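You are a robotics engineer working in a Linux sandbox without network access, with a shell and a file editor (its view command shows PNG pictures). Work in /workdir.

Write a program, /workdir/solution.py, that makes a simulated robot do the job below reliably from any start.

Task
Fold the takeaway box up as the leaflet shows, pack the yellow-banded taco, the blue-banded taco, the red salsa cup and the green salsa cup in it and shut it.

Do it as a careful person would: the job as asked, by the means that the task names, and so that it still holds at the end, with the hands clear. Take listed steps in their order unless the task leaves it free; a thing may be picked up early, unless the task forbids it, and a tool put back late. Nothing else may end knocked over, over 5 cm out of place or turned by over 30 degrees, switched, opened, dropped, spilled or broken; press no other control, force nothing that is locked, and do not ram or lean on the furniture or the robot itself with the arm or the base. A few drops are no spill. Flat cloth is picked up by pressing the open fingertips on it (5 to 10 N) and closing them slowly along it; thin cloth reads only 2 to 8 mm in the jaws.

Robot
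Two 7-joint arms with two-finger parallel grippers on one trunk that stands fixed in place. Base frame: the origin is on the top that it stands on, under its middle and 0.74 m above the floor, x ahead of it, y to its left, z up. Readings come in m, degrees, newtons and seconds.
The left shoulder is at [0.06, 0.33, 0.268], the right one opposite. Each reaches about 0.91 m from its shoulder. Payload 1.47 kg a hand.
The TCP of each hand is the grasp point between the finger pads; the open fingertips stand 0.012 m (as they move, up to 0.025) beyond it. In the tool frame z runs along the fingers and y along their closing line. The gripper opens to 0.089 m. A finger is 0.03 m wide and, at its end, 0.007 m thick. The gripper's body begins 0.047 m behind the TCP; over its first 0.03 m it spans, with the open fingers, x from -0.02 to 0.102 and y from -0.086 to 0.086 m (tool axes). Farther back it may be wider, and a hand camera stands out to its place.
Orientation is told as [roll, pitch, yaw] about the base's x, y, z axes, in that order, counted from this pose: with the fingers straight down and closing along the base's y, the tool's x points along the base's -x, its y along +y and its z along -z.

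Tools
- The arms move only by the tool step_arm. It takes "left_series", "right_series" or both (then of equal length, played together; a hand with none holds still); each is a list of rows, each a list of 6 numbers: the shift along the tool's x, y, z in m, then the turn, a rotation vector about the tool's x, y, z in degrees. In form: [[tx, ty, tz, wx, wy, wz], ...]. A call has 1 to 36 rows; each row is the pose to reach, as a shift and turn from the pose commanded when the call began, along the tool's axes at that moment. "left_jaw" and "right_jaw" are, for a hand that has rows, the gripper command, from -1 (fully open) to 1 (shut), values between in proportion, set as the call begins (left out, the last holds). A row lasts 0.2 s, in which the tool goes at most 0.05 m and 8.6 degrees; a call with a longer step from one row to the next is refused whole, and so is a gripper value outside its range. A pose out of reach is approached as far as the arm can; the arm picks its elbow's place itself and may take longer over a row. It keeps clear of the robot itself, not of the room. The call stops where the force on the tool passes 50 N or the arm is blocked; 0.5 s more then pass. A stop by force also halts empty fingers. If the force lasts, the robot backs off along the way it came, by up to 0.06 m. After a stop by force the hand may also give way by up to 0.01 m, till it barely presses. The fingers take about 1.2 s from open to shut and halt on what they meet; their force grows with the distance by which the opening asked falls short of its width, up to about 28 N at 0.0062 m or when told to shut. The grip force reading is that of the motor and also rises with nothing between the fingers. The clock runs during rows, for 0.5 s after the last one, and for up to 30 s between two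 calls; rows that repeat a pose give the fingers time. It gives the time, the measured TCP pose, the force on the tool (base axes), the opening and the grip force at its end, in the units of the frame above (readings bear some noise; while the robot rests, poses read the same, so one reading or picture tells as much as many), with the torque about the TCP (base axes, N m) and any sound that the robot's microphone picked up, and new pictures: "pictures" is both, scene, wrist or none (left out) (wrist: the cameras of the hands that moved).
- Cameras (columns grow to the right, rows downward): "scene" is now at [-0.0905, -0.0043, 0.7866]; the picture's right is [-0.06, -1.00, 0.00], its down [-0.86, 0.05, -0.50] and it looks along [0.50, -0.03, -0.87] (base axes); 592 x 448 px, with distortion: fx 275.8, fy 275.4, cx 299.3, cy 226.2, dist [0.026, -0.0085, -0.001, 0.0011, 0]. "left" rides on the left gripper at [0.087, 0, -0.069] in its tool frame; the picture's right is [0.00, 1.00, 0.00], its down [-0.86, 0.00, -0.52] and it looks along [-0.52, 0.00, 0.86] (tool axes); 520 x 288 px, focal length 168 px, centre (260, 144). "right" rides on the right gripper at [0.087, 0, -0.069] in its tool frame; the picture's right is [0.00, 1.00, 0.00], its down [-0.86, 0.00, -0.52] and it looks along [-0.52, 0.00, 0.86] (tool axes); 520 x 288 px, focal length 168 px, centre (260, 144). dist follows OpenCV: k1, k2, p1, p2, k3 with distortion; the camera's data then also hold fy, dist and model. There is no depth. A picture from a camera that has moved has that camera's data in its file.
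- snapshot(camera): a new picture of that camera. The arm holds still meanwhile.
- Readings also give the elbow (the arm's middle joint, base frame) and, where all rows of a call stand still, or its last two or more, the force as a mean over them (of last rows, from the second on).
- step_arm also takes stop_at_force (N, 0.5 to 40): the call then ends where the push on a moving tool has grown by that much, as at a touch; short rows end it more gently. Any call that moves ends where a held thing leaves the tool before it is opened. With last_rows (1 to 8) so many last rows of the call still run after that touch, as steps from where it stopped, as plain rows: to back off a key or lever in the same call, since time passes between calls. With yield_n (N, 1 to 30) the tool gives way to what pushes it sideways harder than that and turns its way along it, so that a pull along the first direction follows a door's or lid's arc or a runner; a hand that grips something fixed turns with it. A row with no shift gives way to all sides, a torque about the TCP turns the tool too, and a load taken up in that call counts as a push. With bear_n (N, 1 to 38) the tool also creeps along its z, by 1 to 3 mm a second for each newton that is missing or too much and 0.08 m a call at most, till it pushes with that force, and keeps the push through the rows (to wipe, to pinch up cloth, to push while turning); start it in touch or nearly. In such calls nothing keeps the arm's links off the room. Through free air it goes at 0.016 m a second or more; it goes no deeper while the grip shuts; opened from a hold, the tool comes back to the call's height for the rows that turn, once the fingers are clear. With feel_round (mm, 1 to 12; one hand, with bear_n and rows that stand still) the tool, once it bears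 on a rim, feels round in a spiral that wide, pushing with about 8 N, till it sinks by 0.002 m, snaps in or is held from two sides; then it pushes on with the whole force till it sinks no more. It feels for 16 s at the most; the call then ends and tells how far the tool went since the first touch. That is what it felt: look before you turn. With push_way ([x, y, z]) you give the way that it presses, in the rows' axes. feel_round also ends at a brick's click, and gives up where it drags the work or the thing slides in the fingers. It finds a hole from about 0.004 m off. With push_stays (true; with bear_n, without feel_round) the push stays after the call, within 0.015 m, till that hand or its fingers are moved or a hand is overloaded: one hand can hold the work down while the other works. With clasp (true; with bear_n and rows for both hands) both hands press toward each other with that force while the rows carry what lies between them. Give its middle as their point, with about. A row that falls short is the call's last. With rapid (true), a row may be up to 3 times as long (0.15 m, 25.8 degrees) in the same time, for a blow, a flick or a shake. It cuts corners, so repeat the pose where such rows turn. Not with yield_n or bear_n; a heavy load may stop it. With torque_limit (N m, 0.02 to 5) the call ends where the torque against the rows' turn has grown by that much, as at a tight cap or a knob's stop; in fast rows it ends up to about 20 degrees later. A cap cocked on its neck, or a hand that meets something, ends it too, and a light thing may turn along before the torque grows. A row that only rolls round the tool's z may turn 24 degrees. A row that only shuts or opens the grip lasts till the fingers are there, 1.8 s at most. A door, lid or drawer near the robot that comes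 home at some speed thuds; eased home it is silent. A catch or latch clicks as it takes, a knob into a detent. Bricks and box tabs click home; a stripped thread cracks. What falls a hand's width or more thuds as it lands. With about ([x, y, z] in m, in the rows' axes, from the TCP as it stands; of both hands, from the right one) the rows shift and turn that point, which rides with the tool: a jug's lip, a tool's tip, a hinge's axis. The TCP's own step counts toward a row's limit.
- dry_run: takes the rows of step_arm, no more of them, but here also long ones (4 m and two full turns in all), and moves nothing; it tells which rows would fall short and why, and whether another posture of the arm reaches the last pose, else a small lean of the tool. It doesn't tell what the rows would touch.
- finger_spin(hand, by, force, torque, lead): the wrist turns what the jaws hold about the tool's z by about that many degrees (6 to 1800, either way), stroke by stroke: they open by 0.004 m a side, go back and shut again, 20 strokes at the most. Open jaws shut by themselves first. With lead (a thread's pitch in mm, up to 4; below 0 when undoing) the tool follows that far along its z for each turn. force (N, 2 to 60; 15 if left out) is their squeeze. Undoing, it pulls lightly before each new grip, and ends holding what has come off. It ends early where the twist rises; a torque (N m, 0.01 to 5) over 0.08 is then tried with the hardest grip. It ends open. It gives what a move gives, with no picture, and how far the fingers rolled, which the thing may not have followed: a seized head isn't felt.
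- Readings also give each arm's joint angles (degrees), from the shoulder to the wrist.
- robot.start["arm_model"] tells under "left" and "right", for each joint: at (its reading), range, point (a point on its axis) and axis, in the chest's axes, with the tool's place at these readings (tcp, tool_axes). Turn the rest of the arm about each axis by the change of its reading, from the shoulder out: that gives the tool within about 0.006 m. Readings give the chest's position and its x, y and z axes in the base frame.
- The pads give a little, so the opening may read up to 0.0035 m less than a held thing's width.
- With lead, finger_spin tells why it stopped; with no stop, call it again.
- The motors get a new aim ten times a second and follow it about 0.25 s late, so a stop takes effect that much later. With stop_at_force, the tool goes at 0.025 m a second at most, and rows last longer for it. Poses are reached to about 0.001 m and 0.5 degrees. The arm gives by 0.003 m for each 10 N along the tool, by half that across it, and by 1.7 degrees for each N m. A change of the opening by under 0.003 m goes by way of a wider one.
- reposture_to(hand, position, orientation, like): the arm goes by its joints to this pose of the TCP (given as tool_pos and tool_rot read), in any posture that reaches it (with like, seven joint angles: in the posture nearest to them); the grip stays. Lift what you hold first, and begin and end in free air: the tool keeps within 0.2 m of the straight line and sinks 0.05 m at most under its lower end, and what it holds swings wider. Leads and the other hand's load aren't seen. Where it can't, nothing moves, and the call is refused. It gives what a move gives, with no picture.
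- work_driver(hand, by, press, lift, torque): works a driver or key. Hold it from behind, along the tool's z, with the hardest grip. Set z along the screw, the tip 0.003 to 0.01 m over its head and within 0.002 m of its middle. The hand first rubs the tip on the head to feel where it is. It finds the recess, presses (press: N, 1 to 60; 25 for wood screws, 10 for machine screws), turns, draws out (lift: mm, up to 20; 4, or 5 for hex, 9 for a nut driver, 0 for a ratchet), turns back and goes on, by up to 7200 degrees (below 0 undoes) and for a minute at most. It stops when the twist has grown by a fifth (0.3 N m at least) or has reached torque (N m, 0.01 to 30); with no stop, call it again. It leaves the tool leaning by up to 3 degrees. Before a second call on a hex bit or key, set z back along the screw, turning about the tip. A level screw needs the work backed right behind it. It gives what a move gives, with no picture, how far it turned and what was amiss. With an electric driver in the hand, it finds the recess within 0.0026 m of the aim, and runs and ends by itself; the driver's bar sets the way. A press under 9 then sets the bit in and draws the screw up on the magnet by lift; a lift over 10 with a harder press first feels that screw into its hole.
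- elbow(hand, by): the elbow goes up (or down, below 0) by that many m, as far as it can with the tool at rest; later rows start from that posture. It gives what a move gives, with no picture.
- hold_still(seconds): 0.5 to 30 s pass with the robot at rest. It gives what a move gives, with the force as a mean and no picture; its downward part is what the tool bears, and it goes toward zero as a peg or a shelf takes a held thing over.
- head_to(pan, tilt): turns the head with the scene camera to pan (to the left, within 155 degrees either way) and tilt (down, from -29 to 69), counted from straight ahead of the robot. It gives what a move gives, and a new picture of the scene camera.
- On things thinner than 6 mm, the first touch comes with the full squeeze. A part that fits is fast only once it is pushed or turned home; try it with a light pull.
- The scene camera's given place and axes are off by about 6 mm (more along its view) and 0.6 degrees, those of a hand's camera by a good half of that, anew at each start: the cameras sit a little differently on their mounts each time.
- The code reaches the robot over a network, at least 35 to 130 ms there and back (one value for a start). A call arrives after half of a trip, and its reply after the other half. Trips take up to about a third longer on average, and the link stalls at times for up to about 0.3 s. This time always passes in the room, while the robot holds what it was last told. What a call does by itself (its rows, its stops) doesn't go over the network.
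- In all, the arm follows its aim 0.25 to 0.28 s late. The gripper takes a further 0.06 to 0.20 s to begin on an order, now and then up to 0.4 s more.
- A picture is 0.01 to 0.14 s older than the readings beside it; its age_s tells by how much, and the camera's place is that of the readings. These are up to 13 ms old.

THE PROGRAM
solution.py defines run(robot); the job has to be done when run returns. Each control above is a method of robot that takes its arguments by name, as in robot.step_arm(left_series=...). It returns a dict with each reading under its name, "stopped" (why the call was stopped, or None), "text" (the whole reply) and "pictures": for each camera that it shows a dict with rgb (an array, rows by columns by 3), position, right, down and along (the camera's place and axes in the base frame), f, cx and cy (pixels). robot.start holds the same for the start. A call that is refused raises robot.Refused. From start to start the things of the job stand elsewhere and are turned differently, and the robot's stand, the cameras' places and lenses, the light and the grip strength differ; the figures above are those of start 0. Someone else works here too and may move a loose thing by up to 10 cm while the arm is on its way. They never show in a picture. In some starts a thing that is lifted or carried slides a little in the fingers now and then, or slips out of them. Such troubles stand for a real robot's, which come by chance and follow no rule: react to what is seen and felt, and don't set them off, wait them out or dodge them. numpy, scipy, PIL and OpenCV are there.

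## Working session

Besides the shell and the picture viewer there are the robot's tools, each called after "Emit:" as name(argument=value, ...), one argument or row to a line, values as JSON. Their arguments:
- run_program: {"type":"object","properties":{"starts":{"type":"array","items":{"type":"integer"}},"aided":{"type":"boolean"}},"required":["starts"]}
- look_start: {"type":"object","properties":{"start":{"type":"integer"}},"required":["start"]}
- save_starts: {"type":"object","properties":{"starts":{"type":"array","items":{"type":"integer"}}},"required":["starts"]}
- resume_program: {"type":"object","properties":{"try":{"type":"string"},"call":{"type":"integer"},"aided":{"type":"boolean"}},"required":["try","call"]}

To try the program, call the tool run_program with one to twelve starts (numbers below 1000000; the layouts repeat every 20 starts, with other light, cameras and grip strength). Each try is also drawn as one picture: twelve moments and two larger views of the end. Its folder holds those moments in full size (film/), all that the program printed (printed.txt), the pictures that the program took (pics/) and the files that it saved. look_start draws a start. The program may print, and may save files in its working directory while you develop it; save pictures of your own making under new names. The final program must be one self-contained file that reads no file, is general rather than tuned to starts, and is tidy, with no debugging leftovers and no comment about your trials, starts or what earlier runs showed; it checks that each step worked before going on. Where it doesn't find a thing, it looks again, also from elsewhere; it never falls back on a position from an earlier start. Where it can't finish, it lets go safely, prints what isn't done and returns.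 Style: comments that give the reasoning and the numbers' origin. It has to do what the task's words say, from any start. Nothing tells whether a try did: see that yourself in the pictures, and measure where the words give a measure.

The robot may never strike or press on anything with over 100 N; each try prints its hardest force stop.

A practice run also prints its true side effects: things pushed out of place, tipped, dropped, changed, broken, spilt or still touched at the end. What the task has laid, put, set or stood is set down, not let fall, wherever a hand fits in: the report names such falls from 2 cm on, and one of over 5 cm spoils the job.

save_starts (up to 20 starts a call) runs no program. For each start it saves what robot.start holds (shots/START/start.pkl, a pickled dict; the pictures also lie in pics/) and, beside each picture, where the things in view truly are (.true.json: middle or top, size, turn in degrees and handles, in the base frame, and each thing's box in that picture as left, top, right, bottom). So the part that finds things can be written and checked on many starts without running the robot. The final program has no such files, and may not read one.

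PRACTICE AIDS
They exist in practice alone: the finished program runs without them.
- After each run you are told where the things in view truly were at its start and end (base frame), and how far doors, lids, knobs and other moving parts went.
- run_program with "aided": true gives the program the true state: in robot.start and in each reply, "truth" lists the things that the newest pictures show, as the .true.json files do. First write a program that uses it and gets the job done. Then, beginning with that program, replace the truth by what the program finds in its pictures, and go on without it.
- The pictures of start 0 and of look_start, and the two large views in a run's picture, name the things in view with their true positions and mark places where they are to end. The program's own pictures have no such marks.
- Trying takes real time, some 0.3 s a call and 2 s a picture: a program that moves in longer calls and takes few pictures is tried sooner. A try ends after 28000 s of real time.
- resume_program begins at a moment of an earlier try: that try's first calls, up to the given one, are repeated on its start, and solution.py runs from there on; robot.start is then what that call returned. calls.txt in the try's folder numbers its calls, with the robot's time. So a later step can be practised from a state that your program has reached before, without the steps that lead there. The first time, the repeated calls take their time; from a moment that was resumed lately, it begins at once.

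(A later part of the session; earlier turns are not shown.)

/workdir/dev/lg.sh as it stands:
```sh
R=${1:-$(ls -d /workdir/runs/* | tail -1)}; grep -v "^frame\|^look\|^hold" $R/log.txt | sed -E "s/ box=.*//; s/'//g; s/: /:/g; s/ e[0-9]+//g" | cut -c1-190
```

```bash
cd /workdir; cat dev/vt.py dev/data.py dev/mont.py; cat dev/mock.py; ls runs | tail -15; ls runs/$(ls runs | tail -1); head -c 600 runs/$(ls runs | tail -1)/calls.txt
```

```text
import sys,time; sys.path.insert(0,'/workdir/dev')
from data import *
for f in sorted(glob.glob('/workdir/src/[0-2]*.py')): exec(compile(open(f).read(),f,'exec'))
OLD={'front':'front','back':'back','lid':'lid','tuck':'tuck'}
for h,n in (('left','+'),('right','-')): OLD.update({k+n:f'{h} {v}' for k,v in {'fear':'front ear','bear':'back ear','outer':'outer','top':'rim','inner':'inner','wing':'wing'}.items()})
TN={'front wall':'front','back wall':'back','lid':'lid','tuck flap':'tuck'}
for t,h in (('right','left'),('left','right')): TN.update({f'{t} {k}':f'{h} {v}' for k,v in {'front ear':'front ear','back ear':'back ear','outer wall':'outer','wall top':'rim','inner wall':'inner','lid wing':'wing'}.items()})
def true_card(truth,old):
    T={t['name'].replace('takeaway box ',''):t for t in truth}; c=Card(old); seen=set()
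    if 'takeaway box' in T:
        t=T['takeaway box']; c['x'],c['y']=t['centre'][:2]; c['turn']=t['yaw']-90
        pv=[np.array(T[n]['pivot']) for n in ('right outer wall','left outer wall') if n in T]
        if len(pv)==2:
            d=pv[0]-pv[1]; e=math.degrees(math.atan2(-d[0],d[1]))
            if abs(e-c['turn'])<.7: c['turn']=(e+c['turn'])/2
    for n,t in T.items():
        if n in TN: c[TN[n]]=t['now']; seen.add(TN[n])
        if 'back ear' in n and 'back wall' not in T: s=1 if 'left' in n else -1; c['back']=math.degrees(math.atan2(t['axis'][2]*s,(c.axes.T@t['axis'])[0]*-s)); seen.add('back')
    return c,seen
def draw(v,card,marks=True):
    im=cv2.resize(v.picture['rgb'],None,fx=2,fy=2,interpolation=cv2.INTER_CUBIC)
    if marks:
        n,f,p,nm=outline_marks(v,card); o,s=find_edges(v,p,nm,3)
        for pp,oo,ss in zip(p,o,s): cv2.circle(im,tuple(np.round((pp*2+.5)*4).astype(int)),4,(0,0,255) if abs(oo)<1.5 else (255,0,0) if ss else (255,255,0),-1,shift=2)
    return im
def cams(): return {'left':Camera(.003,.3),'right':Camera(.003,.3),'scene':Camera(.006,.5)}
import pickle,glob,json,os,numpy as np,cv2
def looks(run):
    """looks of a run with their pictures"""
    d=run if '/' in run else (f'/workdir/data/{run}' if os.path.exists(f'/workdir/data/{run}') else f'/workdir/runs/{run}')
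    L=pickle.load(open(d+'/looks.pkl','rb')); J=[(f,json.load(open(f))) for f in sorted(glob.glob(d+'/pics/*.json')) if 'true' not in f]
    out=[]
    for l in L:
        if 'png' in l:
            for c in l['pics']: l['pics'][c]['rgb']=cv2.imdecode(l['png'][c],1)[:,:,::-1].copy()
            out.append(l); continue
        ok=True; num=None
        for c in ('left','right','scene'):
            if c not in l['pics']: continue
            p=l['pics'][c]
            m=[f for f,j in J if c in os.path.basename(f) and np.abs(np.array(j['position'])-p['position']).max()<6e-5 and abs(j.get('age_s',0)-p.get('age_s',0))<1e-3 and (num is None or os.path.basename(f)[:3]==num)]
            if not m: ok=False; break
            num=num or os.path.basename(m[0])[:3]
            p['rgb']=cv2.imread(m[0].replace('.json','.png'))[:,:,::-1].copy(); p['file']=m[0]
        if ok: out.append(l)
    return out
def sheet(ims,out,cols,scale=1):
    ims=[cv2.resize(i,None,fx=scale,fy=scale,interpolation=cv2.INTER_AREA if scale<1 else cv2.INTER_CUBIC) for i in ims]
    h=max(i.shape[0] for i in ims); w=max(i.shape[1] for i in ims); S=np.zeros((h*((len(ims)+cols-1)//cols),w*cols,3),np.uint8)
    for k,i in enumerate(ims): S[k//cols*h:k//cols*h+i.shape[0],k%cols*w:k%cols*w+i.shape[1]]=i if i.ndim==3 else i[...,None]
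    cv2.imwrite(out,S[:,:,::-1])
import sys
from PIL import Image, ImageDraw
def mont(files, out, cols=2, scale=1.0):
    ims=[Image.open(f).convert('RGB') for f in files]
    ims=[im.resize((int(im.width*scale),int(im.height*scale)),Image.LANCZOS) for im in ims]
    w=max(i.width for i in ims); h=max(i.height for i in ims)
    W=Image.new('RGB',(w*cols,h*((len(ims)+cols-1)//cols)))
    for i,im in enumerate(ims):
        ImageDraw.Draw(im).text((3,3),files[i].split('/')[-1],fill=(255,255,0)); W.paste(im,((i%cols)*w,(i//cols)*h))
    W.save(out)
if __name__=='__main__': mont(sys.argv[4:],sys.argv[1],int(sys.argv[2]),float(sys.argv[3]))
"""kinematic stand-in: python dev/mock.py start [program]; reports joint ranges and clearances per call"""
import sys,pickle,json,glob,math,copy,os,numpy as np
from scipy.spatial.transform import Rotation as Rot
from scipy.spatial import cKDTree
os.makedirs('/tmp/mock',exist_ok=True)
start=int(sys.argv[1]); src=open(sys.argv[2] if len(sys.argv)>2 else 'solution.py').read()
S=pickle.load(open(f'shots/{start}/start.pkl','rb')); th={}
for f in glob.glob(f'shots/{start}/pics/*.true.json'):
    for t in json.load(open(f))['things']: th[t['name']]=t
basesrc=open('dev/base.py').read()
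basesrc+=open('dev/card.py').read()
os.chdir('/tmp/mock'); B={}; exec(basesrc,B); G={'MOCK':True}; exec(src,G)
Kin,rpy2R,R2rpy,reach=B['Kin'],B['rpy2R'],B['R2rpy'],B['reach']
def boxpts(x,y,z,d=.008):
    g=np.stack(np.meshgrid(*[np.linspace(a,b,max(2,int(abs(b-a)/d)+1)) for a,b in (x,y,z)],indexing='ij'),-1)
    m=np.ones(g.shape[:3],bool); m[1:-1,1:-1,1:-1]=False; return g[m]
def cloud(w):
    r=reach(w); P=[]; t=.0245
    for s in (1,-1):
        P.append(boxpts((-.015,.015),(s*w/2,s*(w/2+.006)),(r-.012,r)))
        P.append(boxpts((-.015,.015),(s*w/2,s*(w/2+.014)),(r-.045,r-.012)))
        P.append(boxpts((-.012,.012),(s*w/2,s*(w/2+.042)),(-.075,-.045)))
    P.append(boxpts((-.025,.025),(-.053,.053),(t-.1,t-.062)))
    P.append(boxpts((-.036,.036),(-.05,.05),(t-.18,t-.1)))
    P.append(boxpts((-.056,-.03),(-.02,.02),(t-.145,t-.107)))
    P.append(boxpts((.073,.112),(-.012,.012),(t-.127,t-.094)))
    P.append(boxpts((.038,.075),(-.005,.005),(t-.15,t-.12)))
    P.append(boxpts((-.036,.036),(-.036,.036),(t-.32,t-.18),.014))
    return np.vstack(P)
def seg(P,a,b):
    t=np.clip((P-a)@(b-a)/((b-a)@(b-a)),0,1); return np.linalg.norm(P-a-t[:,None]*(b-a),axis=1)
import cv2
CP={}
for n,v in B['BLANK'].items():
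    o=np.array(v[3]); g=np.stack(np.meshgrid(*[np.arange(o[:,i].min(),o[:,i].max(),6) for i in (0,1)]),-1).reshape(-1,2)
    e=np.vstack([np.linspace(a,c,int(np.linalg.norm(a-c)/4)+2) for a,c in zip(o,np.roll(o,1,0))])
    g=np.vstack([g[[cv2.pointPolygonTest(o.astype(np.float32),(float(x),float(y)),False)>0 for x,y in g]],e]); CP[n]=np.c_[g,0*g[:,0]]/1000
def cardpts(b):
    T=B['card_frames'](b.ang); names=[]; P=[]
    for n,p in CP.items(): P.append((p@T[n][0].T+T[n][1])@b.B.T+b.O); names+=[n]*len(p)
    return np.vstack(P),names
class R:
    class Refused(Exception): pass
    def __init__(s):
        s.start=dict(S,truth=list(th.values())); s.k={h:Kin(S,h) for h in ('left','right')}
        s.q={h:np.radians(S[h+'_joint angles']) for h in s.k}; s.w={h:S[h+'_width'] for h in s.k}
        s.c={h:(np.array(S[h+'_tool_pos']),rpy2R(S[h+'_tool_rot'])) for h in s.k}; s.t=0; s.n=0; s.sum={}
    def clear(s):
        C={h:s.c[h][0]+cloud(s.w[h])@s.c[h][1].T for h in s.k}; K={h:s.k[h].fk(s.q[h]) for h in s.k}; pts={h:K[h][2] for h in s.k}
        hh=cKDTree(C['left']).query(C['right'])[0].min(); o={'hh':hh}
        fa={h:np.vstack([np.linspace(pts[h][5]+.34*K[h][3][4]*(sg:=np.sign(K[h][3][4]@(pts[h][3]-pts[h][5]))),pts[h][5],24),np.linspace(pts[h][5],pts[h][6]-.097*s.c[h][1][:,2],4),pts[h][5]+np.outer([-.03,.03],K[h][3][5]),pts[h][5]+.06*sg*K[h][3][4]+np.outer([-.02,.02],K[h][3][5])]) for h in s.k}
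        o['arms']=min(cKDTree(fa['left']).query(fa['right'])[0].min()-.09,*[cKDTree(fa[a]).query(C[b])[0].min()-.045 for a,b in (('left','right'),('right','left'))])
        A=np.vstack(list(C.values()))
        o['post']=min(seg(A,np.zeros(3),np.array([-.02,0,.8])).min()-.04,np.linalg.norm(np.maximum(np.abs(A-[.035,0,.05])-[.035,.023,.05],0),axis=1).min())
        o['base']=min(seg(A,np.array([.06,y,0]),np.array([.06,y,.3])).min()-.07 for y in (.33,-.33))
        m=A[:,0]<.405; o['table']=A[m,2].min() if m.any() else 1
        o['jl']=min(np.degrees(np.minimum(s.q[h]-s.k[h].lo,s.k[h].hi-s.q[h])).min() for h in s.k)/1000
        b=getattr(s,'bot',None)
        if b is not None and b.ang:
            P,names=cardpts(b); T=cKDTree(P)
            for n,f in b.food.items():
                if np.linalg.norm(f[:2]-b.O[:2])<.09: continue
                d=.032*np.r_[B['cs'](f[2]),0]*('taco' in n)+1e-6; c=np.r_[f[:2],.014]
                o['food:'+n[:3]]=seg(A,c-d,c+d).min()-.022; o['cardfood:'+n[:3]]=seg(P,c-d,c+d).min()-.022
            for h in s.k:
                d,i=T.query(fa[h]); j=d.argmin(); o['arm:'+h[0]+names[i[j]]]=d[j]-.045
                cl=cloud(s.w[h]); m=cl[:,2]<-.02; d,i=T.query(C[h][m]); j=d.argmin(); o['body:'+h[0]+names[i[j]]]=d[j]
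        return o
    def rep(s,tag,worst,hs):
        s.n+=1; lim={'hh':.015,'arms':.015,'post':.015,'base':.02,'table':-.009,'jl':.008,'err':None}
        bad={k:round(v*1000) for k,v in worst.items() if (v>.002 if k=='err' else v<lim.get(k,.008))}
        if not tag.startswith('T'): bad={k:v for k,v in bad.items() if not k.startswith('body:') and not ('food' in k and tag.startswith('fetch'))}
        for k,v in bad.items(): s.sum[(tag,k)]=min(s.sum.get((tag,k),99),v) if k!='err' else v
        if '-v' in sys.argv: print(s.n,f't={s.t:.0f}',tag,'BAD' if bad else '',bad or '',*[(h[0],np.round(s.c[h][0],3).tolist(),np.degrees(s.q[h]).round().astype(int).tolist()) for h in hs])
        r={'stopped':None,'text':'','t':s.t,'pictures':{},'truth':[]}
        for h in s.k:
            r.update({h+'_tool_pos':s.c[h][0].tolist(),h+'_tool_rot':R2rpy(s.c[h][1]).tolist(),h+'_force':[0,0,0],h+'_mean force':[0,0,0],h+'_ft_torque':[0,0,0],h+'_width':s.w[h],h+'_grasp_force':0,h+'_joint angles':np.degrees(s.q[h]).tolist()})
        return r
    def step_arm(s,**a):
        hs=[h for h in s.k if h+'_series' in a]; c0=dict(s.c); worst={}; n=len(a[hs[0]+'_series']); assert n<=36
        for h in hs:
            if h+'_jaw' in a: s.w[h]=(1-a[h+'_jaw'])/2*.089
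        for i in range(n):
            e=0
            for h in hs:
                r=np.array(a[h+'_series'][i]); p,Rm=c0[h]; new=(p+Rm@r[:3],Rm@Rot.from_rotvec(r[3:],degrees=True).as_matrix())
                assert np.linalg.norm(new[0]-s.c[h][0])<=.0501
                s.c[h]=new; s.q[h]=s.k[h].track(s.q[h],s.c[h]); e=max(e,np.linalg.norm(s.k[h].fk(s.q[h])[0]-new[0]))
            if i%2==0 or i==n-1:
                for k,v in s.clear().items(): worst[k]=min(worst.get(k,9),v)
            worst['err']=max(worst.get('err',0),e)
        s.t+=.2*n+.6
        f=sys._getframe(2)
        pre=''
        while f.f_code.co_name in('<lambda>','go','hold_down','travel','to_watch','review','hold','unhold','bear','press','look','move'): pre=pre or ('T' if f.f_code.co_name=='travel' else ''); f=f.f_back
        return s.rep(pre+f.f_code.co_name+(':'+str(f.f_lineno) if '-v' in sys.argv or '-l' in sys.argv else ''),worst,hs)
    def reposture_to(s,hand,position,orientation,like=None):
        s.c[hand]=(np.array(position),rpy2R(orientation)); s.q[hand]=s.k[hand].track(np.radians(like),s.c[hand],pull=np.radians(like)); s.t+=3
        return s.rep('repo',s.clear(),[hand])
    def hold_still(s,seconds): s.t+=seconds; return s.rep('still',{},[])
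    def snapshot(s,camera): return {'pictures':{},'truth':[]}
r=R(); G['run'](r)
if r.n: print(start,'calls',r.n,'time',round(r.t),*[f'{t}/{k}={v}' for (t,k),v in r.sum.items()])
059_start9
060_start9
061_start9
062_start9
063_start9
064_start9
065_start9
066_start9
067_start0
067_start17
067_start6
067_start8
068_start17
069_start17
070_start8
calls.txt
film
film.png
log.txt
looks.pkl
pics
printed.txt
solution.py
1 0.8 s step_arm
2 7.5 s step_arm
3 14.0 s step_arm
4 15.2 s head_to
5 16.0 s step_arm
6 19.0 s step_arm
7 19.8 s step_arm
8 22.1 s step_arm
9 24.3 s step_arm
10 25.9 s step_arm
11 26.6 s step_arm
12 28.5 s step_arm
13 38.4 s step_arm
14 39.4 s step_arm
15 40.4 s step_arm
16 42.2 s step_arm
17 43.6 s step_arm
18 44.7 s step_arm
19 45.9 s step_arm
20 47.1 s step_arm
21 48.3 s step_arm
22 49.5 s step_arm
23 50.7 s step_arm
24 51.7 s step_arm
25 53.3 s step_arm
26 55.3 s step_arm
27 56.8 s step_arm
28 58.2 s step_arm
29 59.6 s step_arm
30 62.2 s step_arm
31 64.2 s step_arm
32 67.0 s step_arm
33 7
```

```bash
cd /workdir; ls data/*; cat runs/067_start0/log.txt 2>/dev/null | cut -c1-220 | head -150
```

```text
data/062_start9:
calls.txt
film
film.png
log.txt
looks.pkl
pics
printed.txt
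solution.py

data/063_start9:
calls.txt
film
film.png
log.txt
looks.pkl
pics
printed.txt
solution.py

data/064_start9:
calls.txt
film
film.png
log.txt
looks.pkl
pics
printed.txt
solution.py

data/067_start0:
calls.txt
film
film.png
log.txt
looks.pkl
pics
printed.txt
solution.py

data/067_start17:
calls.txt
film
film.png
log.txt
looks.pkl
pics
printed.txt
solution.py

data/067_start6:
calls.txt
film
film.png
log.txt
looks.pkl
pics
printed.txt
solution.py

data/067_start8:
calls.txt
film
film.png
log.txt
looks.pkl
pics
printed.txt
solution.py
look t17.8  box=[(0.277,0.038,0.002,80.0,0)]
frame [0.277, 0.038, 0.0] -10.2787
{}
look t21.7  box=[(0.277,0.038,0.002,80.0,0)]
frame [0.277, 0.038, 0.0] -10.2787
{}
look t28.6  box=[(0.277,0.038,0.002,80.0,0)]
frame [0.277, 0.038, 0.0] -10.2787
{}
==== front wall 0
hold t42.6 L[-21.7,-29.8,6.5] F[-3.7,3.0,15.5] w89 e55 
bear3 t46.5 L[-21.6,-29.9,6.1] F[-6.6,7.6,36.2] w89 e55 
down t49.9 R[142.3,-30.3,0.0] F[0.1,0.1,1.4] w0 e49 
push t51.6 L[-21.6,-30.1,6.1] F[-6.0,7.1,36.2] w89 e55 R[136.8,-30.2,1.7] F[9.3,0.2,-0.3] w0 e50 
push t52.8 L[-21.6,-30.2,6.1] F[-6.2,6.8,36.2] w89 e55 R[136.7,-30.4,2.7] F[14.2,0.9,-0.6] w0 e50 
push t54.0 L[-21.7,-30.2,6.1] F[-6.3,6.7,35.5] w89 e55 R[136.6,-30.5,2.8] F[16.0,0.2,-0.1] w0 e50 
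stroke1 t56.0 L[-22.0,-30.3,5.9] F[-6.5,6.6,35.7] w89 e55 R[130.1,-30.8,27.7] F[13.2,1.3,1.6] w0 e51 
push t60.7 L[-21.9,-30.5,5.9] F[-6.4,6.4,36.1] w89 e55 R[135.7,-30.4,3.5] F[9.8,0.1,1.0] w0 e50 
stroke2 t63.3 L[-21.9,-30.5,5.9] F[-6.2,6.5,35.6] w89 e55 R[119.6,-30.4,34.7] F[4.8,-0.3,0.0] w0 e52 
press t68.2 R[39.4,-29.3,22.3] F[4.0,-6.0,19.8] w0 e51 
look t98.3 FW=91 FE-=-29 FE+=-29 box=[(0.277,0.037,0.002,80.0,0)]
frame [0.277, 0.037, 0.0] -10.2787
{'front': 91, 'fear+': -29, 'fear-': -29}
==== back crease 0
==== carry 0
pinch t104.2 L[63.6,30.2,29.5] F[-0.1,0.0,0.2] w3 e56 
moved t106.6 L[63.7,29.6,29.7] F[-0.2,-0.1,0.0] w3 e53 
look t117.1 FW=91 FE-=-29 FE+=-29 box=[(0.37,0.0,0.002,90.0,0)]
frame [0.37, 0.0, 0.0] -0.2908
{'front': 91, 'fear+': -29, 'fear-': -29}
pinch t123.2 L[64.9,45.5,24.8] F[0.1,-0.0,0.0] w3 e53 
hold t128.5 R[-99.6,-51.6,6.8] F[-4.0,-3.5,17.9] w0 e52 
bear2 t130.9 R[-99.7,-51.6,6.8] F[0.9,-1.1,15.7] w0 e52 
lift t135.9 R[-99.9,-51.5,6.9] F[0.0,-1.4,16.0] w0 e52 L[-9.4,46.5,133.3] F[2.9,4.2,0.7] w3 e56 
look t153.5 FW=90 FE-=-29 OW-=1 FE+=-29 box=[(0.37,0.001,0.002,90.0,0)]
frame [0.37, 0.001, 0.0] -0.2908
{'front': 90, 'back': 22, 'fear+': -29, 'outer-': 1, 'fear-': -29}
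==== wall top 0
hold t161.8 L[-3.8,-115.1,4.5] F[0.6,0.6,8.2] w0 e50 
bear2 t164.4 L[-3.9,-115.4,3.9] F[-1.7,1.8,17.3] w0 e50 
under t166.7 L[-3.9,-115.4,3.8] F[-2.7,1.7,17.0] w0 e50 R[59.5,-203.0,-21.0] F[1.2,-0.7,-0.1] w0 e48 
creased t172.9 L[-4.2,-115.8,3.9] F[-1.4,1.3,17.0] w0 e50 R[59.3,-149.1,46.1] F[0.2,-1.3,0.4] w0 e51 
look t186.6 FW=90 FE-=-29 IW-=1 WT-=51 FE+=-29 box=[(0.371,0.0,0.002,89.0,0)]
frame [0.371, 0.0, 0.0] -1.1632
{'front': 90, 'back': 22, 'fear+': -29, 'top-': 51, 'inner-': 1, 'fear-': -29}
==== wall top 0
hold t195.0 R[-5.4,115.2,4.2] F[-2.1,-2.1,9.8] w0 e49 
bear2 t197.6 R[-5.4,115.2,3.8] F[-0.5,-0.9,15.8] w0 e49 
under t199.8 R[-5.3,115.2,3.8] F[-0.6,-0.7,15.7] w0 e49 L[58.6,203.8,-19.6] F[1.4,2.1,-1.0] w0 e49 
creased t206.1 R[-6.3,115.6,3.9] F[-1.4,-0.4,16.1] w0 e49 L[58.6,149.6,44.8] F[0.2,1.6,0.4] w0 e52 
look t220.0 FW=90 FE-=-29 IW-=1 WT-=51 FE+=-29 IW+=1 WT+=52 box=[(0.374,0.001,0.002,91.0,0)]
frame [0.374, 0.001, 0.0] 0.8725
{'front': 90, 'back': 22, 'top+': 52, 'inner+': 1, 'fear+': -29, 'top-': 51, 'inner-': 1, 'fear-': -29}
==== back wall 0
pinch t232.3 L[-19.8,170.4,25.6] F[-0.6,0.3,5.4] w3 e56 
edge t236.8 R[-78.0,-115.4,145.2] F[-1.3,0.3,-0.8] w0 e55 
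press t241.7 R[-25.4,-38.3,27.8] F[-8.4,-4.7,20.7] w0 e55 
look t269.6 FE-=-29 IW-=1 LW-=1 WT-=51 FE+=-29 IW+=1 WT+=52 box=[(0.377,0.001,0.002,91.0,0)]
frame [0.377, 0.001, 0.0] 1.4539
{'front': 90, 'back': 88, 'top+': 52, 'inner+': 1, 'fear+': -29, 'bear+': -14, 'top-': 51, 'inner-': 1, 'fear-': -29, 'bear-': -14, 'wing-': 1}
==== ears 0
==== carry 0
pinch t276.4 L[65.3,30.1,29.5] F[-0.0,-0.1,0.2] w3 e53 
moved t278.8 L[63.7,30.9,29.1] F[-0.7,0.2,0.2] w3 e53 
look t288.1 FE-=-29 IW-=1 LW-=1 WT-=51 FE+=-29 IW+=1 WT+=52 box=[(0.369,0.001,0.002,90.0,0)]
frame [0.369, 0.001, 0.0] 0.2908
{'front': 90, 'back': 88, 'top+': 52, 'inner+': 1, 'fear+': -29, 'bear+': -14, 'top-': 51, 'inner-': 1, 'fear-': -29, 'bear-': -14, 'wing-': 1}
hold t298.3 R[-9.8,-47.6,6.3] F[-1.9,-1.5,14.8] w0 e54 
bear2 t300.7 R[-9.8,-47.5,6.3] F[-0.8,-0.3,18.4] w0 e54 
press t312.4 L[-31.1,72.4,25.7] F[0.7,0.3,0.4] w0 e54 
press t328.3 L[44.3,78.1,28.1] F[-0.5,1.0,0.0] w0 e55 
look t347.2 FE-=-29 IW-=1 LW-=1 WT-=51 BE+=84 FE+=88 IW+=1 WT+=52 box=[(0.369,0.001,0.002,90.0,0)]
frame [0.369, 0.001, 0.0] 0.2908
{'front': 82, 'back': 82, 'top+': 52, 'inner+': 1, 'fear+': 88, 'bear+': 84, 'top-': 51, 'inner-': 1, 'fear-': -29, 'bear-': -14, 'wing-': 1}
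==== ears 0
hold t353.1 L[-12.1,47.6,6.4] F[-4.1,1.6,16.3] w0 e54 
bear3 t356.7 L[-12.1,47.6,6.4] F[-1.5,0.3,18.9] w0 e54 
press t368.1 R[-31.6,-71.6,25.9] F[0.1,-0.6,0.5] w0 e53 
press t384.1 R[44.9,-77.5,28.8] F[-0.9,-0.3,0.4] w0 e55 
look t402.4 BE-=85 FE-=89 IW-=1 LW-=1 WT-=51 BE+=84 FE+=88 IW+=1 WT+=51 box=[(0.369,0.001,0.002,90.0,0)]
frame [0.369, 0.001, 0.0] 0.2908
{'front': 82, 'back': 83, 'top+': 51, 'inner+': 1, 'fear+': 88, 'bear+': 84, 'top-': 51, 'inner-': 1, 'fear-': 89, 'bear-': 85, 'wing-': 1}
==== side 0
hold t408.2 L[-11.6,48.2,6.6] F[-2.7,1.7,15.4] w0 e54 
bear1 t409.4 L[-11.5,48.2,6.5] F[-2.4,1.8,18.0] w0 e54 
square t417.9 R[-50.9,-115.2,134.9] F[-1.2,-0.1,-0.5] w0 e54 
square t429.3 R[78.1,-59.2,40.3] F[4.1,-1.0,0.8] w0 e53 
after t430.5 R[114.4,-59.8,58.9] F[-0.4,-0.3,0.2] w0 e52 
up t439.6 L[-11.1,47.9,6.4] F[-2.0,0.6,17.2] w0 e54 R[58.5,-106.0,49.7] F[-0.2,-1.4,-0.8] w0 e53 
in t445.1 R[9.2,-80.8,63.2] F[0.0,-0.5,0.5] w56 e56 
down t446.5 R[10.0,-80.1,52.0] F[0.2,-0.7,3.4] w54 e56 
down t448.4 R[8.3,-80.5,40.8] F[0.9,0.1,2.1] w48 e55 
down t450.6 R[9.0,-83.1,32.0] F[-0.1,0.4,2.6] w55 e55 
down t452.0 R[9.3,-84.3,23.3] F[0.5,0.7,3.3] w34 e55 
   !! ['stopped in row 4 (right hand): the held thing left the tool; the commanded pose is now the measured one']
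down t454.6 R[8.7,-88.8,13.4] F[1.0,1.0,2.0] w27 e54 
pinch t456.5 L[-10.2,47.8,6.6] F[0.2,-2.0,15.5] w0 e54 R[8.4,-96.8,15.2] F[-2.7,-0.6,8.9] w10 e55 
   !! ['heard: click, click']
press t463.9 L[-10.2,47.9,6.6] F[-0.2,-1.6,15.9] w0 e54 R[-7.8,-92.9,62.9] F[-6.5,-1.9,15.4] w0 e56 
clicks 2
look t476.2 IW-=93 LW-=1 OW-=90 WT-=87 BE+=84 FE+=88 IW+=1 WT+=51 box=[(0.369,0.0,0.002,90.0,0)]
frame [0.369, 0.0, 0.0] -0.2908
{'front': 85, 'back': 86, 'top+': 51, 'inner+': 1, 'fear+': 88, 'bear+': 84, 'outer-': 90, 'top-': 87, 'inner-': 93, 'fear-': 90, 'bear-': 90, 'wing-': 1}
==== side 0
hold t486.0 R[-11.1,-47.7,6.4] F[-3.3,0.2,12.4] w0 e54 
bear2 t488.7 R[-11.1,-47.7,6.3] F[-0.8,-0.6,18.3] w0 e54 
up t499.0 R[-10.9,-47.8,6.2] F[0.4,-0.7,17.4] w0 e54 L[57.6,106.0,47.7] F[0.1,1.7,-0.3] w0 e53 
in t504.4 L[9.4,83.5,63.3] F[0.2,0.9,0.4] w56 e56 
down t506.0 L[8.9,79.0,50.0] F[0.4,0.6,1.0] w54 e56 
down t507.4 L[9.4,79.9,40.6] F[-0.5,1.0,3.2] w47 e55 
down t508.9 L[9.2,79.9,30.8] F[0.2,1.6,3.9] w41 e55 
down t510.8 L[9.0,83.2,20.7] F[0.5,3.1,4.3] w33 e55 
   !! ['stopped in row 4 (left hand): the held thing left the tool; the commanded pose is now the measured one']
down t513.4 L[8.4,86.3,13.0] F[-1.6,0.3,0.8] w26 e54 
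pinch t515.2 R[-10.9,-45.9,6.6] F[0.7,2.6,18.4] w0 e54 L[9.3,96.4,15.2] F[-2.6,-1.8,5.4] w9 e55 
   !! ['heard: click, click']
press t522.7 R[-10.9,-46.1,6.6] F[0.4,2.4,18.4] w0 e54 L[-7.4,92.0,63.0] F[-5.8,0.9,14.0] w0 e56 
clicks 2
look t534.6 IW-=92 LW-=1 OW-=90 WT-=87 L=1 IW+=93 OW+=90 WT+=86 box=[(0.37,0.001,0.002,89.0,0)]
frame [0.37, 0.001, 0.0] -0.5846
{'front': 85, 'back': 85, 'lid': 1, 'outer+': 90, 'top+': 86, 'inner+': 93, 'fear+': 90, 'bear+': 90, 'outer-': 90, 'top-': 87, 'inner-': 92, 'fear-': 90, 'bear-': 90, 'wing-': 1}
==== carry 0
pinch t540.8 L[67.6,30.7,28.5] F[-0.0,0.0,0.1] w3 e53 
moved t543.2 L[67.6,30.4,29.8] F[-0.3,1.5,0.4] w3 e54 
look t553.8 IW-=92 LW-=1 OW-=90 WT-=87 IW+=93 OW+=90 WT+=86 box=[(0.343,0.001,0.002,90.0,0)]
frame [0.343, 0.001, 0.0] -0.2923
{'front': 85, 'back': 85, 'outer+': 90, 'top+': 86, 'inner+': 93, 'fear+': 90, 'bear+': 90, 'outer-': 90, 'top-': 87, 'inner-': 92, 'fear-': 90, 'bear-': 90, 'wing-': 1}
==== yellow-banded taco 0
grasp yellow-banded taco 64.1862 5.0 28 8 0.0101
ask 0.0378 0.0395 3.2
ask 0.0367 0.0388 8.0
lift t570.7 R[-248.6,-201.0,22.8] F[-0.1,0.1,-0.6] w39 e56 
8.8
over t580.0 R[-3.8,-39.9,95.1] F[-0.3,-0.0,-1.1] w39 e53 
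9.0
down t582.0 R[-3.4,-39.1,15.6] F[0.4,0.1,-1.1] w39 e50 
look t592.0 IW-=92 LW-=1 OW-=90 WT-=87 IW+=93 OW+=90 WT+=86 box=[(0.343,0.001,0.002,90.0,0)]
frame [0.343, 0.001, 0.0] -0.2923
{'front': 85, 'back': 85, 'outer+': 90, 'top+': 86, 'inner+': 93, 'fear+': 90, 'bear+': 90, 'outer-': 90, 'top-': 87, 'inner-': 92, 'fear-': 90, 'bear-': 90, 'wing-': 1}
[('yel', [-3.0, -39.0, 17.0], 1.0, 0), ('blu', [-130.0, -281.0, 14.0], 111.0, 0), ('red', [-112.0, 342.0, 15.0], 48.0, 0), ('gre', [-39.0, 317.0, 15.0], -81.0, 0)]
==== blue-banded taco 0
grasp blue-banded taco 66.4385 291.0 28 8 0.0195
ask 0.0378 0.0393 6.3
lift t602.3 R[-130.2,-281.6,22.3] F[-0.2,-0.1,-0.7] w39 e56 
5.6
over t613.5 R[-4.8,13.7,95.4] F[0.4,-0.2,-0.5] w39 e51 
5.0
down t615.5 R[-5.0,12.2,14.9] F[-0.4,0.8,-0.7] w39 e49 
look t625.6 IW-=92 LW-=1 OW-=90 WT-=87 IW+=93 OW+=90 WT+=86 box=[(0.343,0.001,0.002,90.0,0)]
frame [0.343, 0.001, 0.0] -0.2923
```

```bash
cd /workdir; sed -n 150,260p runs/067_start0/log.txt | cut -c1-200 | grep -v "^frame\|^{\|^look"; echo ------; sh dev/lg.sh runs/069_start17 | tail -40; ls shots/0 shots/0/pics; cat shots/0/pics/000_scene.true.json | head -c 1500
```

```text
[('yel', [-3.0, -39.0, 17.0], 1.0, 0), ('blu', [-7.0, 12.0, 17.0], -178.0, 0), ('red', [-112.0, 342.0, 15.0], 48.0, 0), ('gre', [-39.0, 317.0, 15.0], -81.0, 0)]
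push t631.9 R[-3.6,12.6,11.2] F[-0.2,0.9,-0.5] w0 e53 
[('yel', [-3.0, -59.0, 17.0], -1.0, 0), ('blu', [-7.0, -20.0, 17.0], 179.0, 0), ('red', [-112.0, 342.0, 15.0], 48.0, 0), ('gre', [-39.0, 317.0, 15.0], -81.0, 0)]
==== red salsa cup 0
grasp red salsa cup 20.0 0 20 0 0.0562
ask 0.0438 0.0456 1.1
ask 0.0408 0.0431 1.3
ask 0.0378 0.0395 1.1
ask 0.0348 0.0348 0.1
ask 0.0318 0.0316 0.0
ask 0.0288 0.0286 0.0
ask 0.0258 0.0255 0.0
ask 0.0228 0.0229 0.1
over t687.3 L[-29.0,41.9,100.5] F[0.4,0.5,-0.3] w54 e55 
0.1
down t689.4 L[-27.9,42.9,21.4] F[-0.2,0.6,-0.2] w54 e54 
[('yel', [-3.0, -59.0, 17.0], -1.0, 0), ('blu', [-7.0, -20.0, 17.0], 179.0, 0), ('red', [-139.0, 329.0, 20.0], 75.0, 77), ('gre', [-39.0, 317.0, 15.0], -81.0, 0)]
==== red salsa cup 1
grasp red salsa cup 29.5 30 28 0 0.0401
ask 0.0438 0.0479 13.1
lift t709.8 L[-137.9,330.0,28.6] F[0.1,0.2,0.1] w48 e56 
12.6
over t718.4 L[-29.6,40.9,98.8] F[0.1,0.7,-0.3] w48 e55 
13.0
down t720.4 L[-28.7,41.7,19.9] F[-0.5,0.2,0.2] w48 e52 
[('yel', [-2.0, -59.0, 17.0], 0.0, 0), ('blu', [-7.0, -20.0, 17.0], 180.0, 0), ('red', [-30.0, 44.0, 23.0], 46.0, 77), ('gre', [-40.0, 315.0, 15.0], -81.0, 0)]
==== green salsa cup 0
grasp green salsa cup 12.0 0 12 0 0.0645
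ask 0.0438 0.0447 1.4
ask 0.0408 0.0447 13.6
lift t744.6 L[-39.5,315.2,26.8] F[0.0,0.2,0.2] w45 e57 
13.9
over t753.3 L[19.7,41.7,98.8] F[-0.2,1.1,0.7] w45 e55 
13.2
down t755.3 L[20.5,42.1,20.5] F[1.0,0.1,-0.3] w45 e53 
[('yel', [-2.0, -59.0, 17.0], 0.0, 0), ('blu', [-7.0, -20.0, 17.0], 180.0, 0), ('red', [-30.0, 44.0, 23.0], 46.0, 77), ('gre', [21.0, 42.0, 18.0], -80.0, 0)]
==== wing 0
pinch t775.9 R[-80.6,-15.3,197.1] F[0.1,-0.3,0.0] w3 e52 
press t784.3 L[-58.2,64.3,140.6] F[1.5,-0.2,0.8] w0 e56 
==== wing 0
pinch t820.3 L[-80.1,16.4,198.7] F[0.3,-0.1,0.0] w3 e52 
press t829.4 R[-58.9,-65.4,140.1] F[1.2,0.2,1.0] w0 e56 
==== tuck 0
pinch t867.0 L[-81.5,13.8,199.0] F[0.3,0.0,-0.1] w3 e52 
press t871.0 L[-64.2,16.1,181.6] F[-0.1,-0.8,10.9] w3 e47 
==== shut 0
shut t903.5 L[9.0,13.1,147.8] F[0.3,-0.8,1.9] w62 e56 R[63.6,-228.9,178.8] F[-0.1,-0.3,0.1] w88 e56 
stop t914.8 R[-80.3,-11.8,24.6] F[0.2,0.7,-0.7] w50 e56 
shut t916.6 L[18.2,11.6,124.5] F[2.2,1.2,2.6] w62 e56 R[-80.5,-11.9,24.6] F[-0.4,0.2,0.3] w50 e56 
shut t918.2 L[23.4,13.0,95.8] F[3.5,1.5,2.2] w62 e56 R[-81.2,-12.3,24.3] F[-2.9,-0.7,0.6] w50 e56 
shut t920.4 L[29.6,10.8,79.3] F[2.3,0.1,9.0] w64 e54 R[-81.4,-12.4,24.2] F[-3.1,-1.1,0.8] w50 e56 
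shut t923.0 L[28.0,9.7,83.0] F[-9.3,4.7,30.2] w68 e55 R[-79.9,-11.4,24.7] F[0.1,-0.3,-0.1] w50 e56 
   !! ['stopped in row 4 (left hand): the force on the tool passed its limit at 50 N (the readings are from after the stop); the commanded pose is now the measured one']
shut t924.4 L[35.7,8.0,83.2] F[2.3,0.3,4.9] w60 e55 R[-79.9,-11.5,24.6] F[0.5,-0.6,-0.1] w50 e56 
   !! ['stopped in row 4 (left hand): the held thing left the tool; the commanded pose is now the measured one']
shut t929.4 L[49.7,16.0,58.5] F[-1.8,-1.5,4.6] w63 e55 R[-79.9,-11.5,24.6] F[0.1,-0.2,-0.2] w50 e56 
press t929.4 L[49.7,16.0,58.5] F[-1.8,-1.5,4.6] w63 e55 
DONE
------
restore /workdir/runs/068_start17/looks.pkl 0.9
{front:91, back:85, lid:-2, tuck:48, outer+:90, top+:88, inner+:91, fear+:90, bear+:90, wing+:93, outer-:90, top-:86, inner-:94, fear-:90, bear-:90, wing-:96}
==== shut 0
shut t834.5 L[-80.7,11.1,198.5] F[-0.3,-0.0,0.3] w62 R[62.6,-229.6,178.7] F[-0.2,-0.2,0.0] w88 
      box[0, 0, 2] crease[-66, 184] edge[-25, 215] T52 l5 b86
shut t836.3 L[-45.1,12.3,190.8] F[-0.5,-0.0,0.9] w62 R[62.8,-229.2,178.9] F[-0.2,-0.1,-0.4] w88 
      box[0, 0, 2] crease[-38, 182] edge[10, 200] T58 l10 f91 b91
shut t837.9 L[-20.7,11.3,180.1] F[-0.2,0.1,1.4] w62 R[62.9,-229.3,178.9] F[0.1,0.1,0.2] w88 
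      box[0, -1, 2] crease[-21, 177] edge[30, 182] T66 l18 f91 b91
shut t839.5 L[-2.3,11.6,168.2] F[-0.8,-0.1,1.8] w62 R[62.9,-229.3,178.9] F[0.1,-0.4,0.2] w88 
      box[0, -1, 2] crease[-5, 170] edge[46, 165] T69 l26 f91 b91
shut t841.1 L[10.5,13.0,153.3] F[0.1,-0.6,2.0] w62 R[62.9,-229.3,178.9] F[-0.3,0.3,0.1] w88 
      box[0, 0, 2] crease[8, 162] edge[57, 145] T75 l33 f91 b91
stop t853.2 R[-81.4,-12.3,23.4] F[0.9,-1.0,0.1] w50 
shut t854.9 L[16.8,11.0,121.7] F[2.2,-0.0,2.9] w62 R[-79.0,-12.3,23.4] F[-0.2,0.1,-0.0] w50 
      box[1, -2, 2] crease[26, 148] edge[58, 108] T97 l43 f91 b91
shut t856.3 L[16.6,11.6,106.3] F[2.7,-0.5,3.1] w63 R[-79.4,-12.2,23.5] F[-1.6,0.2,0.2] w50 
      box[1, -1, 2] crease[35, 138] edge[54, 90] T107 l50 f91 b91
shut t857.5 L[17.7,11.9,95.7] F[3.5,-0.3,2.8] w63 R[-79.4,-12.3,23.6] F[-2.2,-0.0,0.6] w50 
      box[1, -1, 2] crease[42, 127] edge[51, 76] T113 l56 f91 b91
shut t858.9 L[19.5,12.5,88.4] F[3.4,0.1,2.2] w63 R[-79.5,-12.3,23.6] F[-2.7,0.0,0.4] w50 
      box[0, -1, 2] crease[47, 120] edge[50, 69] T114 l60 f91 b91
shut t860.3 L[20.4,12.6,80.7] F[3.3,0.6,1.9] w63 R[-79.5,-12.3,23.6] F[-2.8,-0.3,0.8] w50 
      box[0, -1, 2] crease[50, 113] edge[51, 62] T115 l63 f91 b91
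shut t861.7 L[23.9,11.7,75.1] F[1.1,-0.7,1.8] w63 R[-79.1,-12.2,23.6] F[-2.3,0.0,0.3] w50 
      box[1, -2, 2] crease[53, 109] edge[53, 58] T112 l65 f91 b91
shut t864.3 L[31.6,11.9,68.5] F[0.3,2.4,5.5] w63 R[-78.8,-12.3,23.5] F[-0.1,0.0,0.1] w50 
      box[1, -2, 2] crease[62, 79] edge[62, 28] T99 l80 f90 b91
shut t866.5 L[45.4,11.7,61.7] F[-1.6,-0.3,2.8] w62 R[-78.8,-12.3,23.5] F[-0.0,-0.1,0.1] w50 
      box[9, -1, 2] crease[71, 61] edge[69, 10] T92 l88 f89 b91
shut t868.1 L[45.7,11.8,58.5] F[-1.3,0.4,5.7] w63 R[-78.8,-12.3,23.5] F[0.3,0.2,0.2] w50 
      box[9, -1, 2] crease[71, 55] edge[69, 4] T89 l91 f89 b91
press t868.1 L[45.7,11.8,58.5] F[-1.3,0.4,5.7] w63 BW=91 FW=89 LW-=96 WT-=86 L=91 IW+=91 LW+=92 OW+=90 WT+=88 TF=89
{front:89, back:91, lid:91, tuck:90, outer+:90, top+:88, inner+:91, fear+:90, bear+:90, wing+:92, outer-:90, top-:86, inner-:94, fear-:90, bear-:90, wing-:96}
DONE
shots/0:
pics
start.pkl

shots/0/pics:
000_left.json
000_left.png
000_left.true.json
000_right.json
000_right.png
000_right.true.json
000_scene.json
000_scene.png
000_scene.true.json
{"time_s": 0.0, "things": [{"name": "takeaway box", "centre": [0.277, 0.038, 0.002], "size": [0.196, 0.128, 0.003], "yaw": 80.0, "tilt": 0, "foot_top_z": [0.0, 0.003], "box": [243, 230, 311, 274]}, {"name": "yellow-banded taco", "centre": [0.093, -0.197, 0.014], "size": [0.104, 0.039, 0.028], "yaw": 5.0, "tilt": 0, "foot_top_z": [0.0, 0.028], "box": [353, 285, 374, 323]}, {"name": "takeaway box inside", "top": [0.273, 0.039, 0.003], "size": [0.152, 0.101], "yaw": 80.0}, {"name": "blue-banded taco", "centre": [0.212, -0.279, 0.014], "size": [0.104, 0.039, 0.028], "yaw": 111.0, "tilt": 0, "foot_top_z": [0.0, 0.028], "box": [366, 252, 399, 274]}, {"name": "red salsa cup", "centre": [0.233, 0.344, 0.015], "size":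 [0.046, 0.044, 0.03], "yaw": 48.0, "tilt": 0, "foot_top_z": [0.0, 0.03], "box": [167, 258, 184, 275]}, {"name": "green salsa cup", "centre": [0.306, 0.318, 0.015], "size": [0.046, 0.044, 0.03], "yaw": -81.0, "tilt": 0, "foot_top_z": [0.0, 0.03], "box": [180, 237, 196, 253]}, {"name": "takeaway box right inner wall", "centre": [0.31, 0.227, 0.002], "handles": [[0.314, 0.247, 0.002]], "moves": "turns", "axis": [0.98, -0.18, 0.0], "pivot": [0.305, 0.199, 0.002], "now": 0.0, "shut_open": [90.0, 0.0], "box": [206, 228, 232, 263]}, {"name": "takeaway box right wall top", "centre": [0.305, 0.196, 0.002], "moves": "turns", "axis": [0.98, -0.18, 0.0], "pivot": [0.304, 0.192, 0.002], "now": 0.0, "shut_open": [90.0, 0.0], "box": [223, 229, 234, 263]}, {"name": "takeaway box left fr
```

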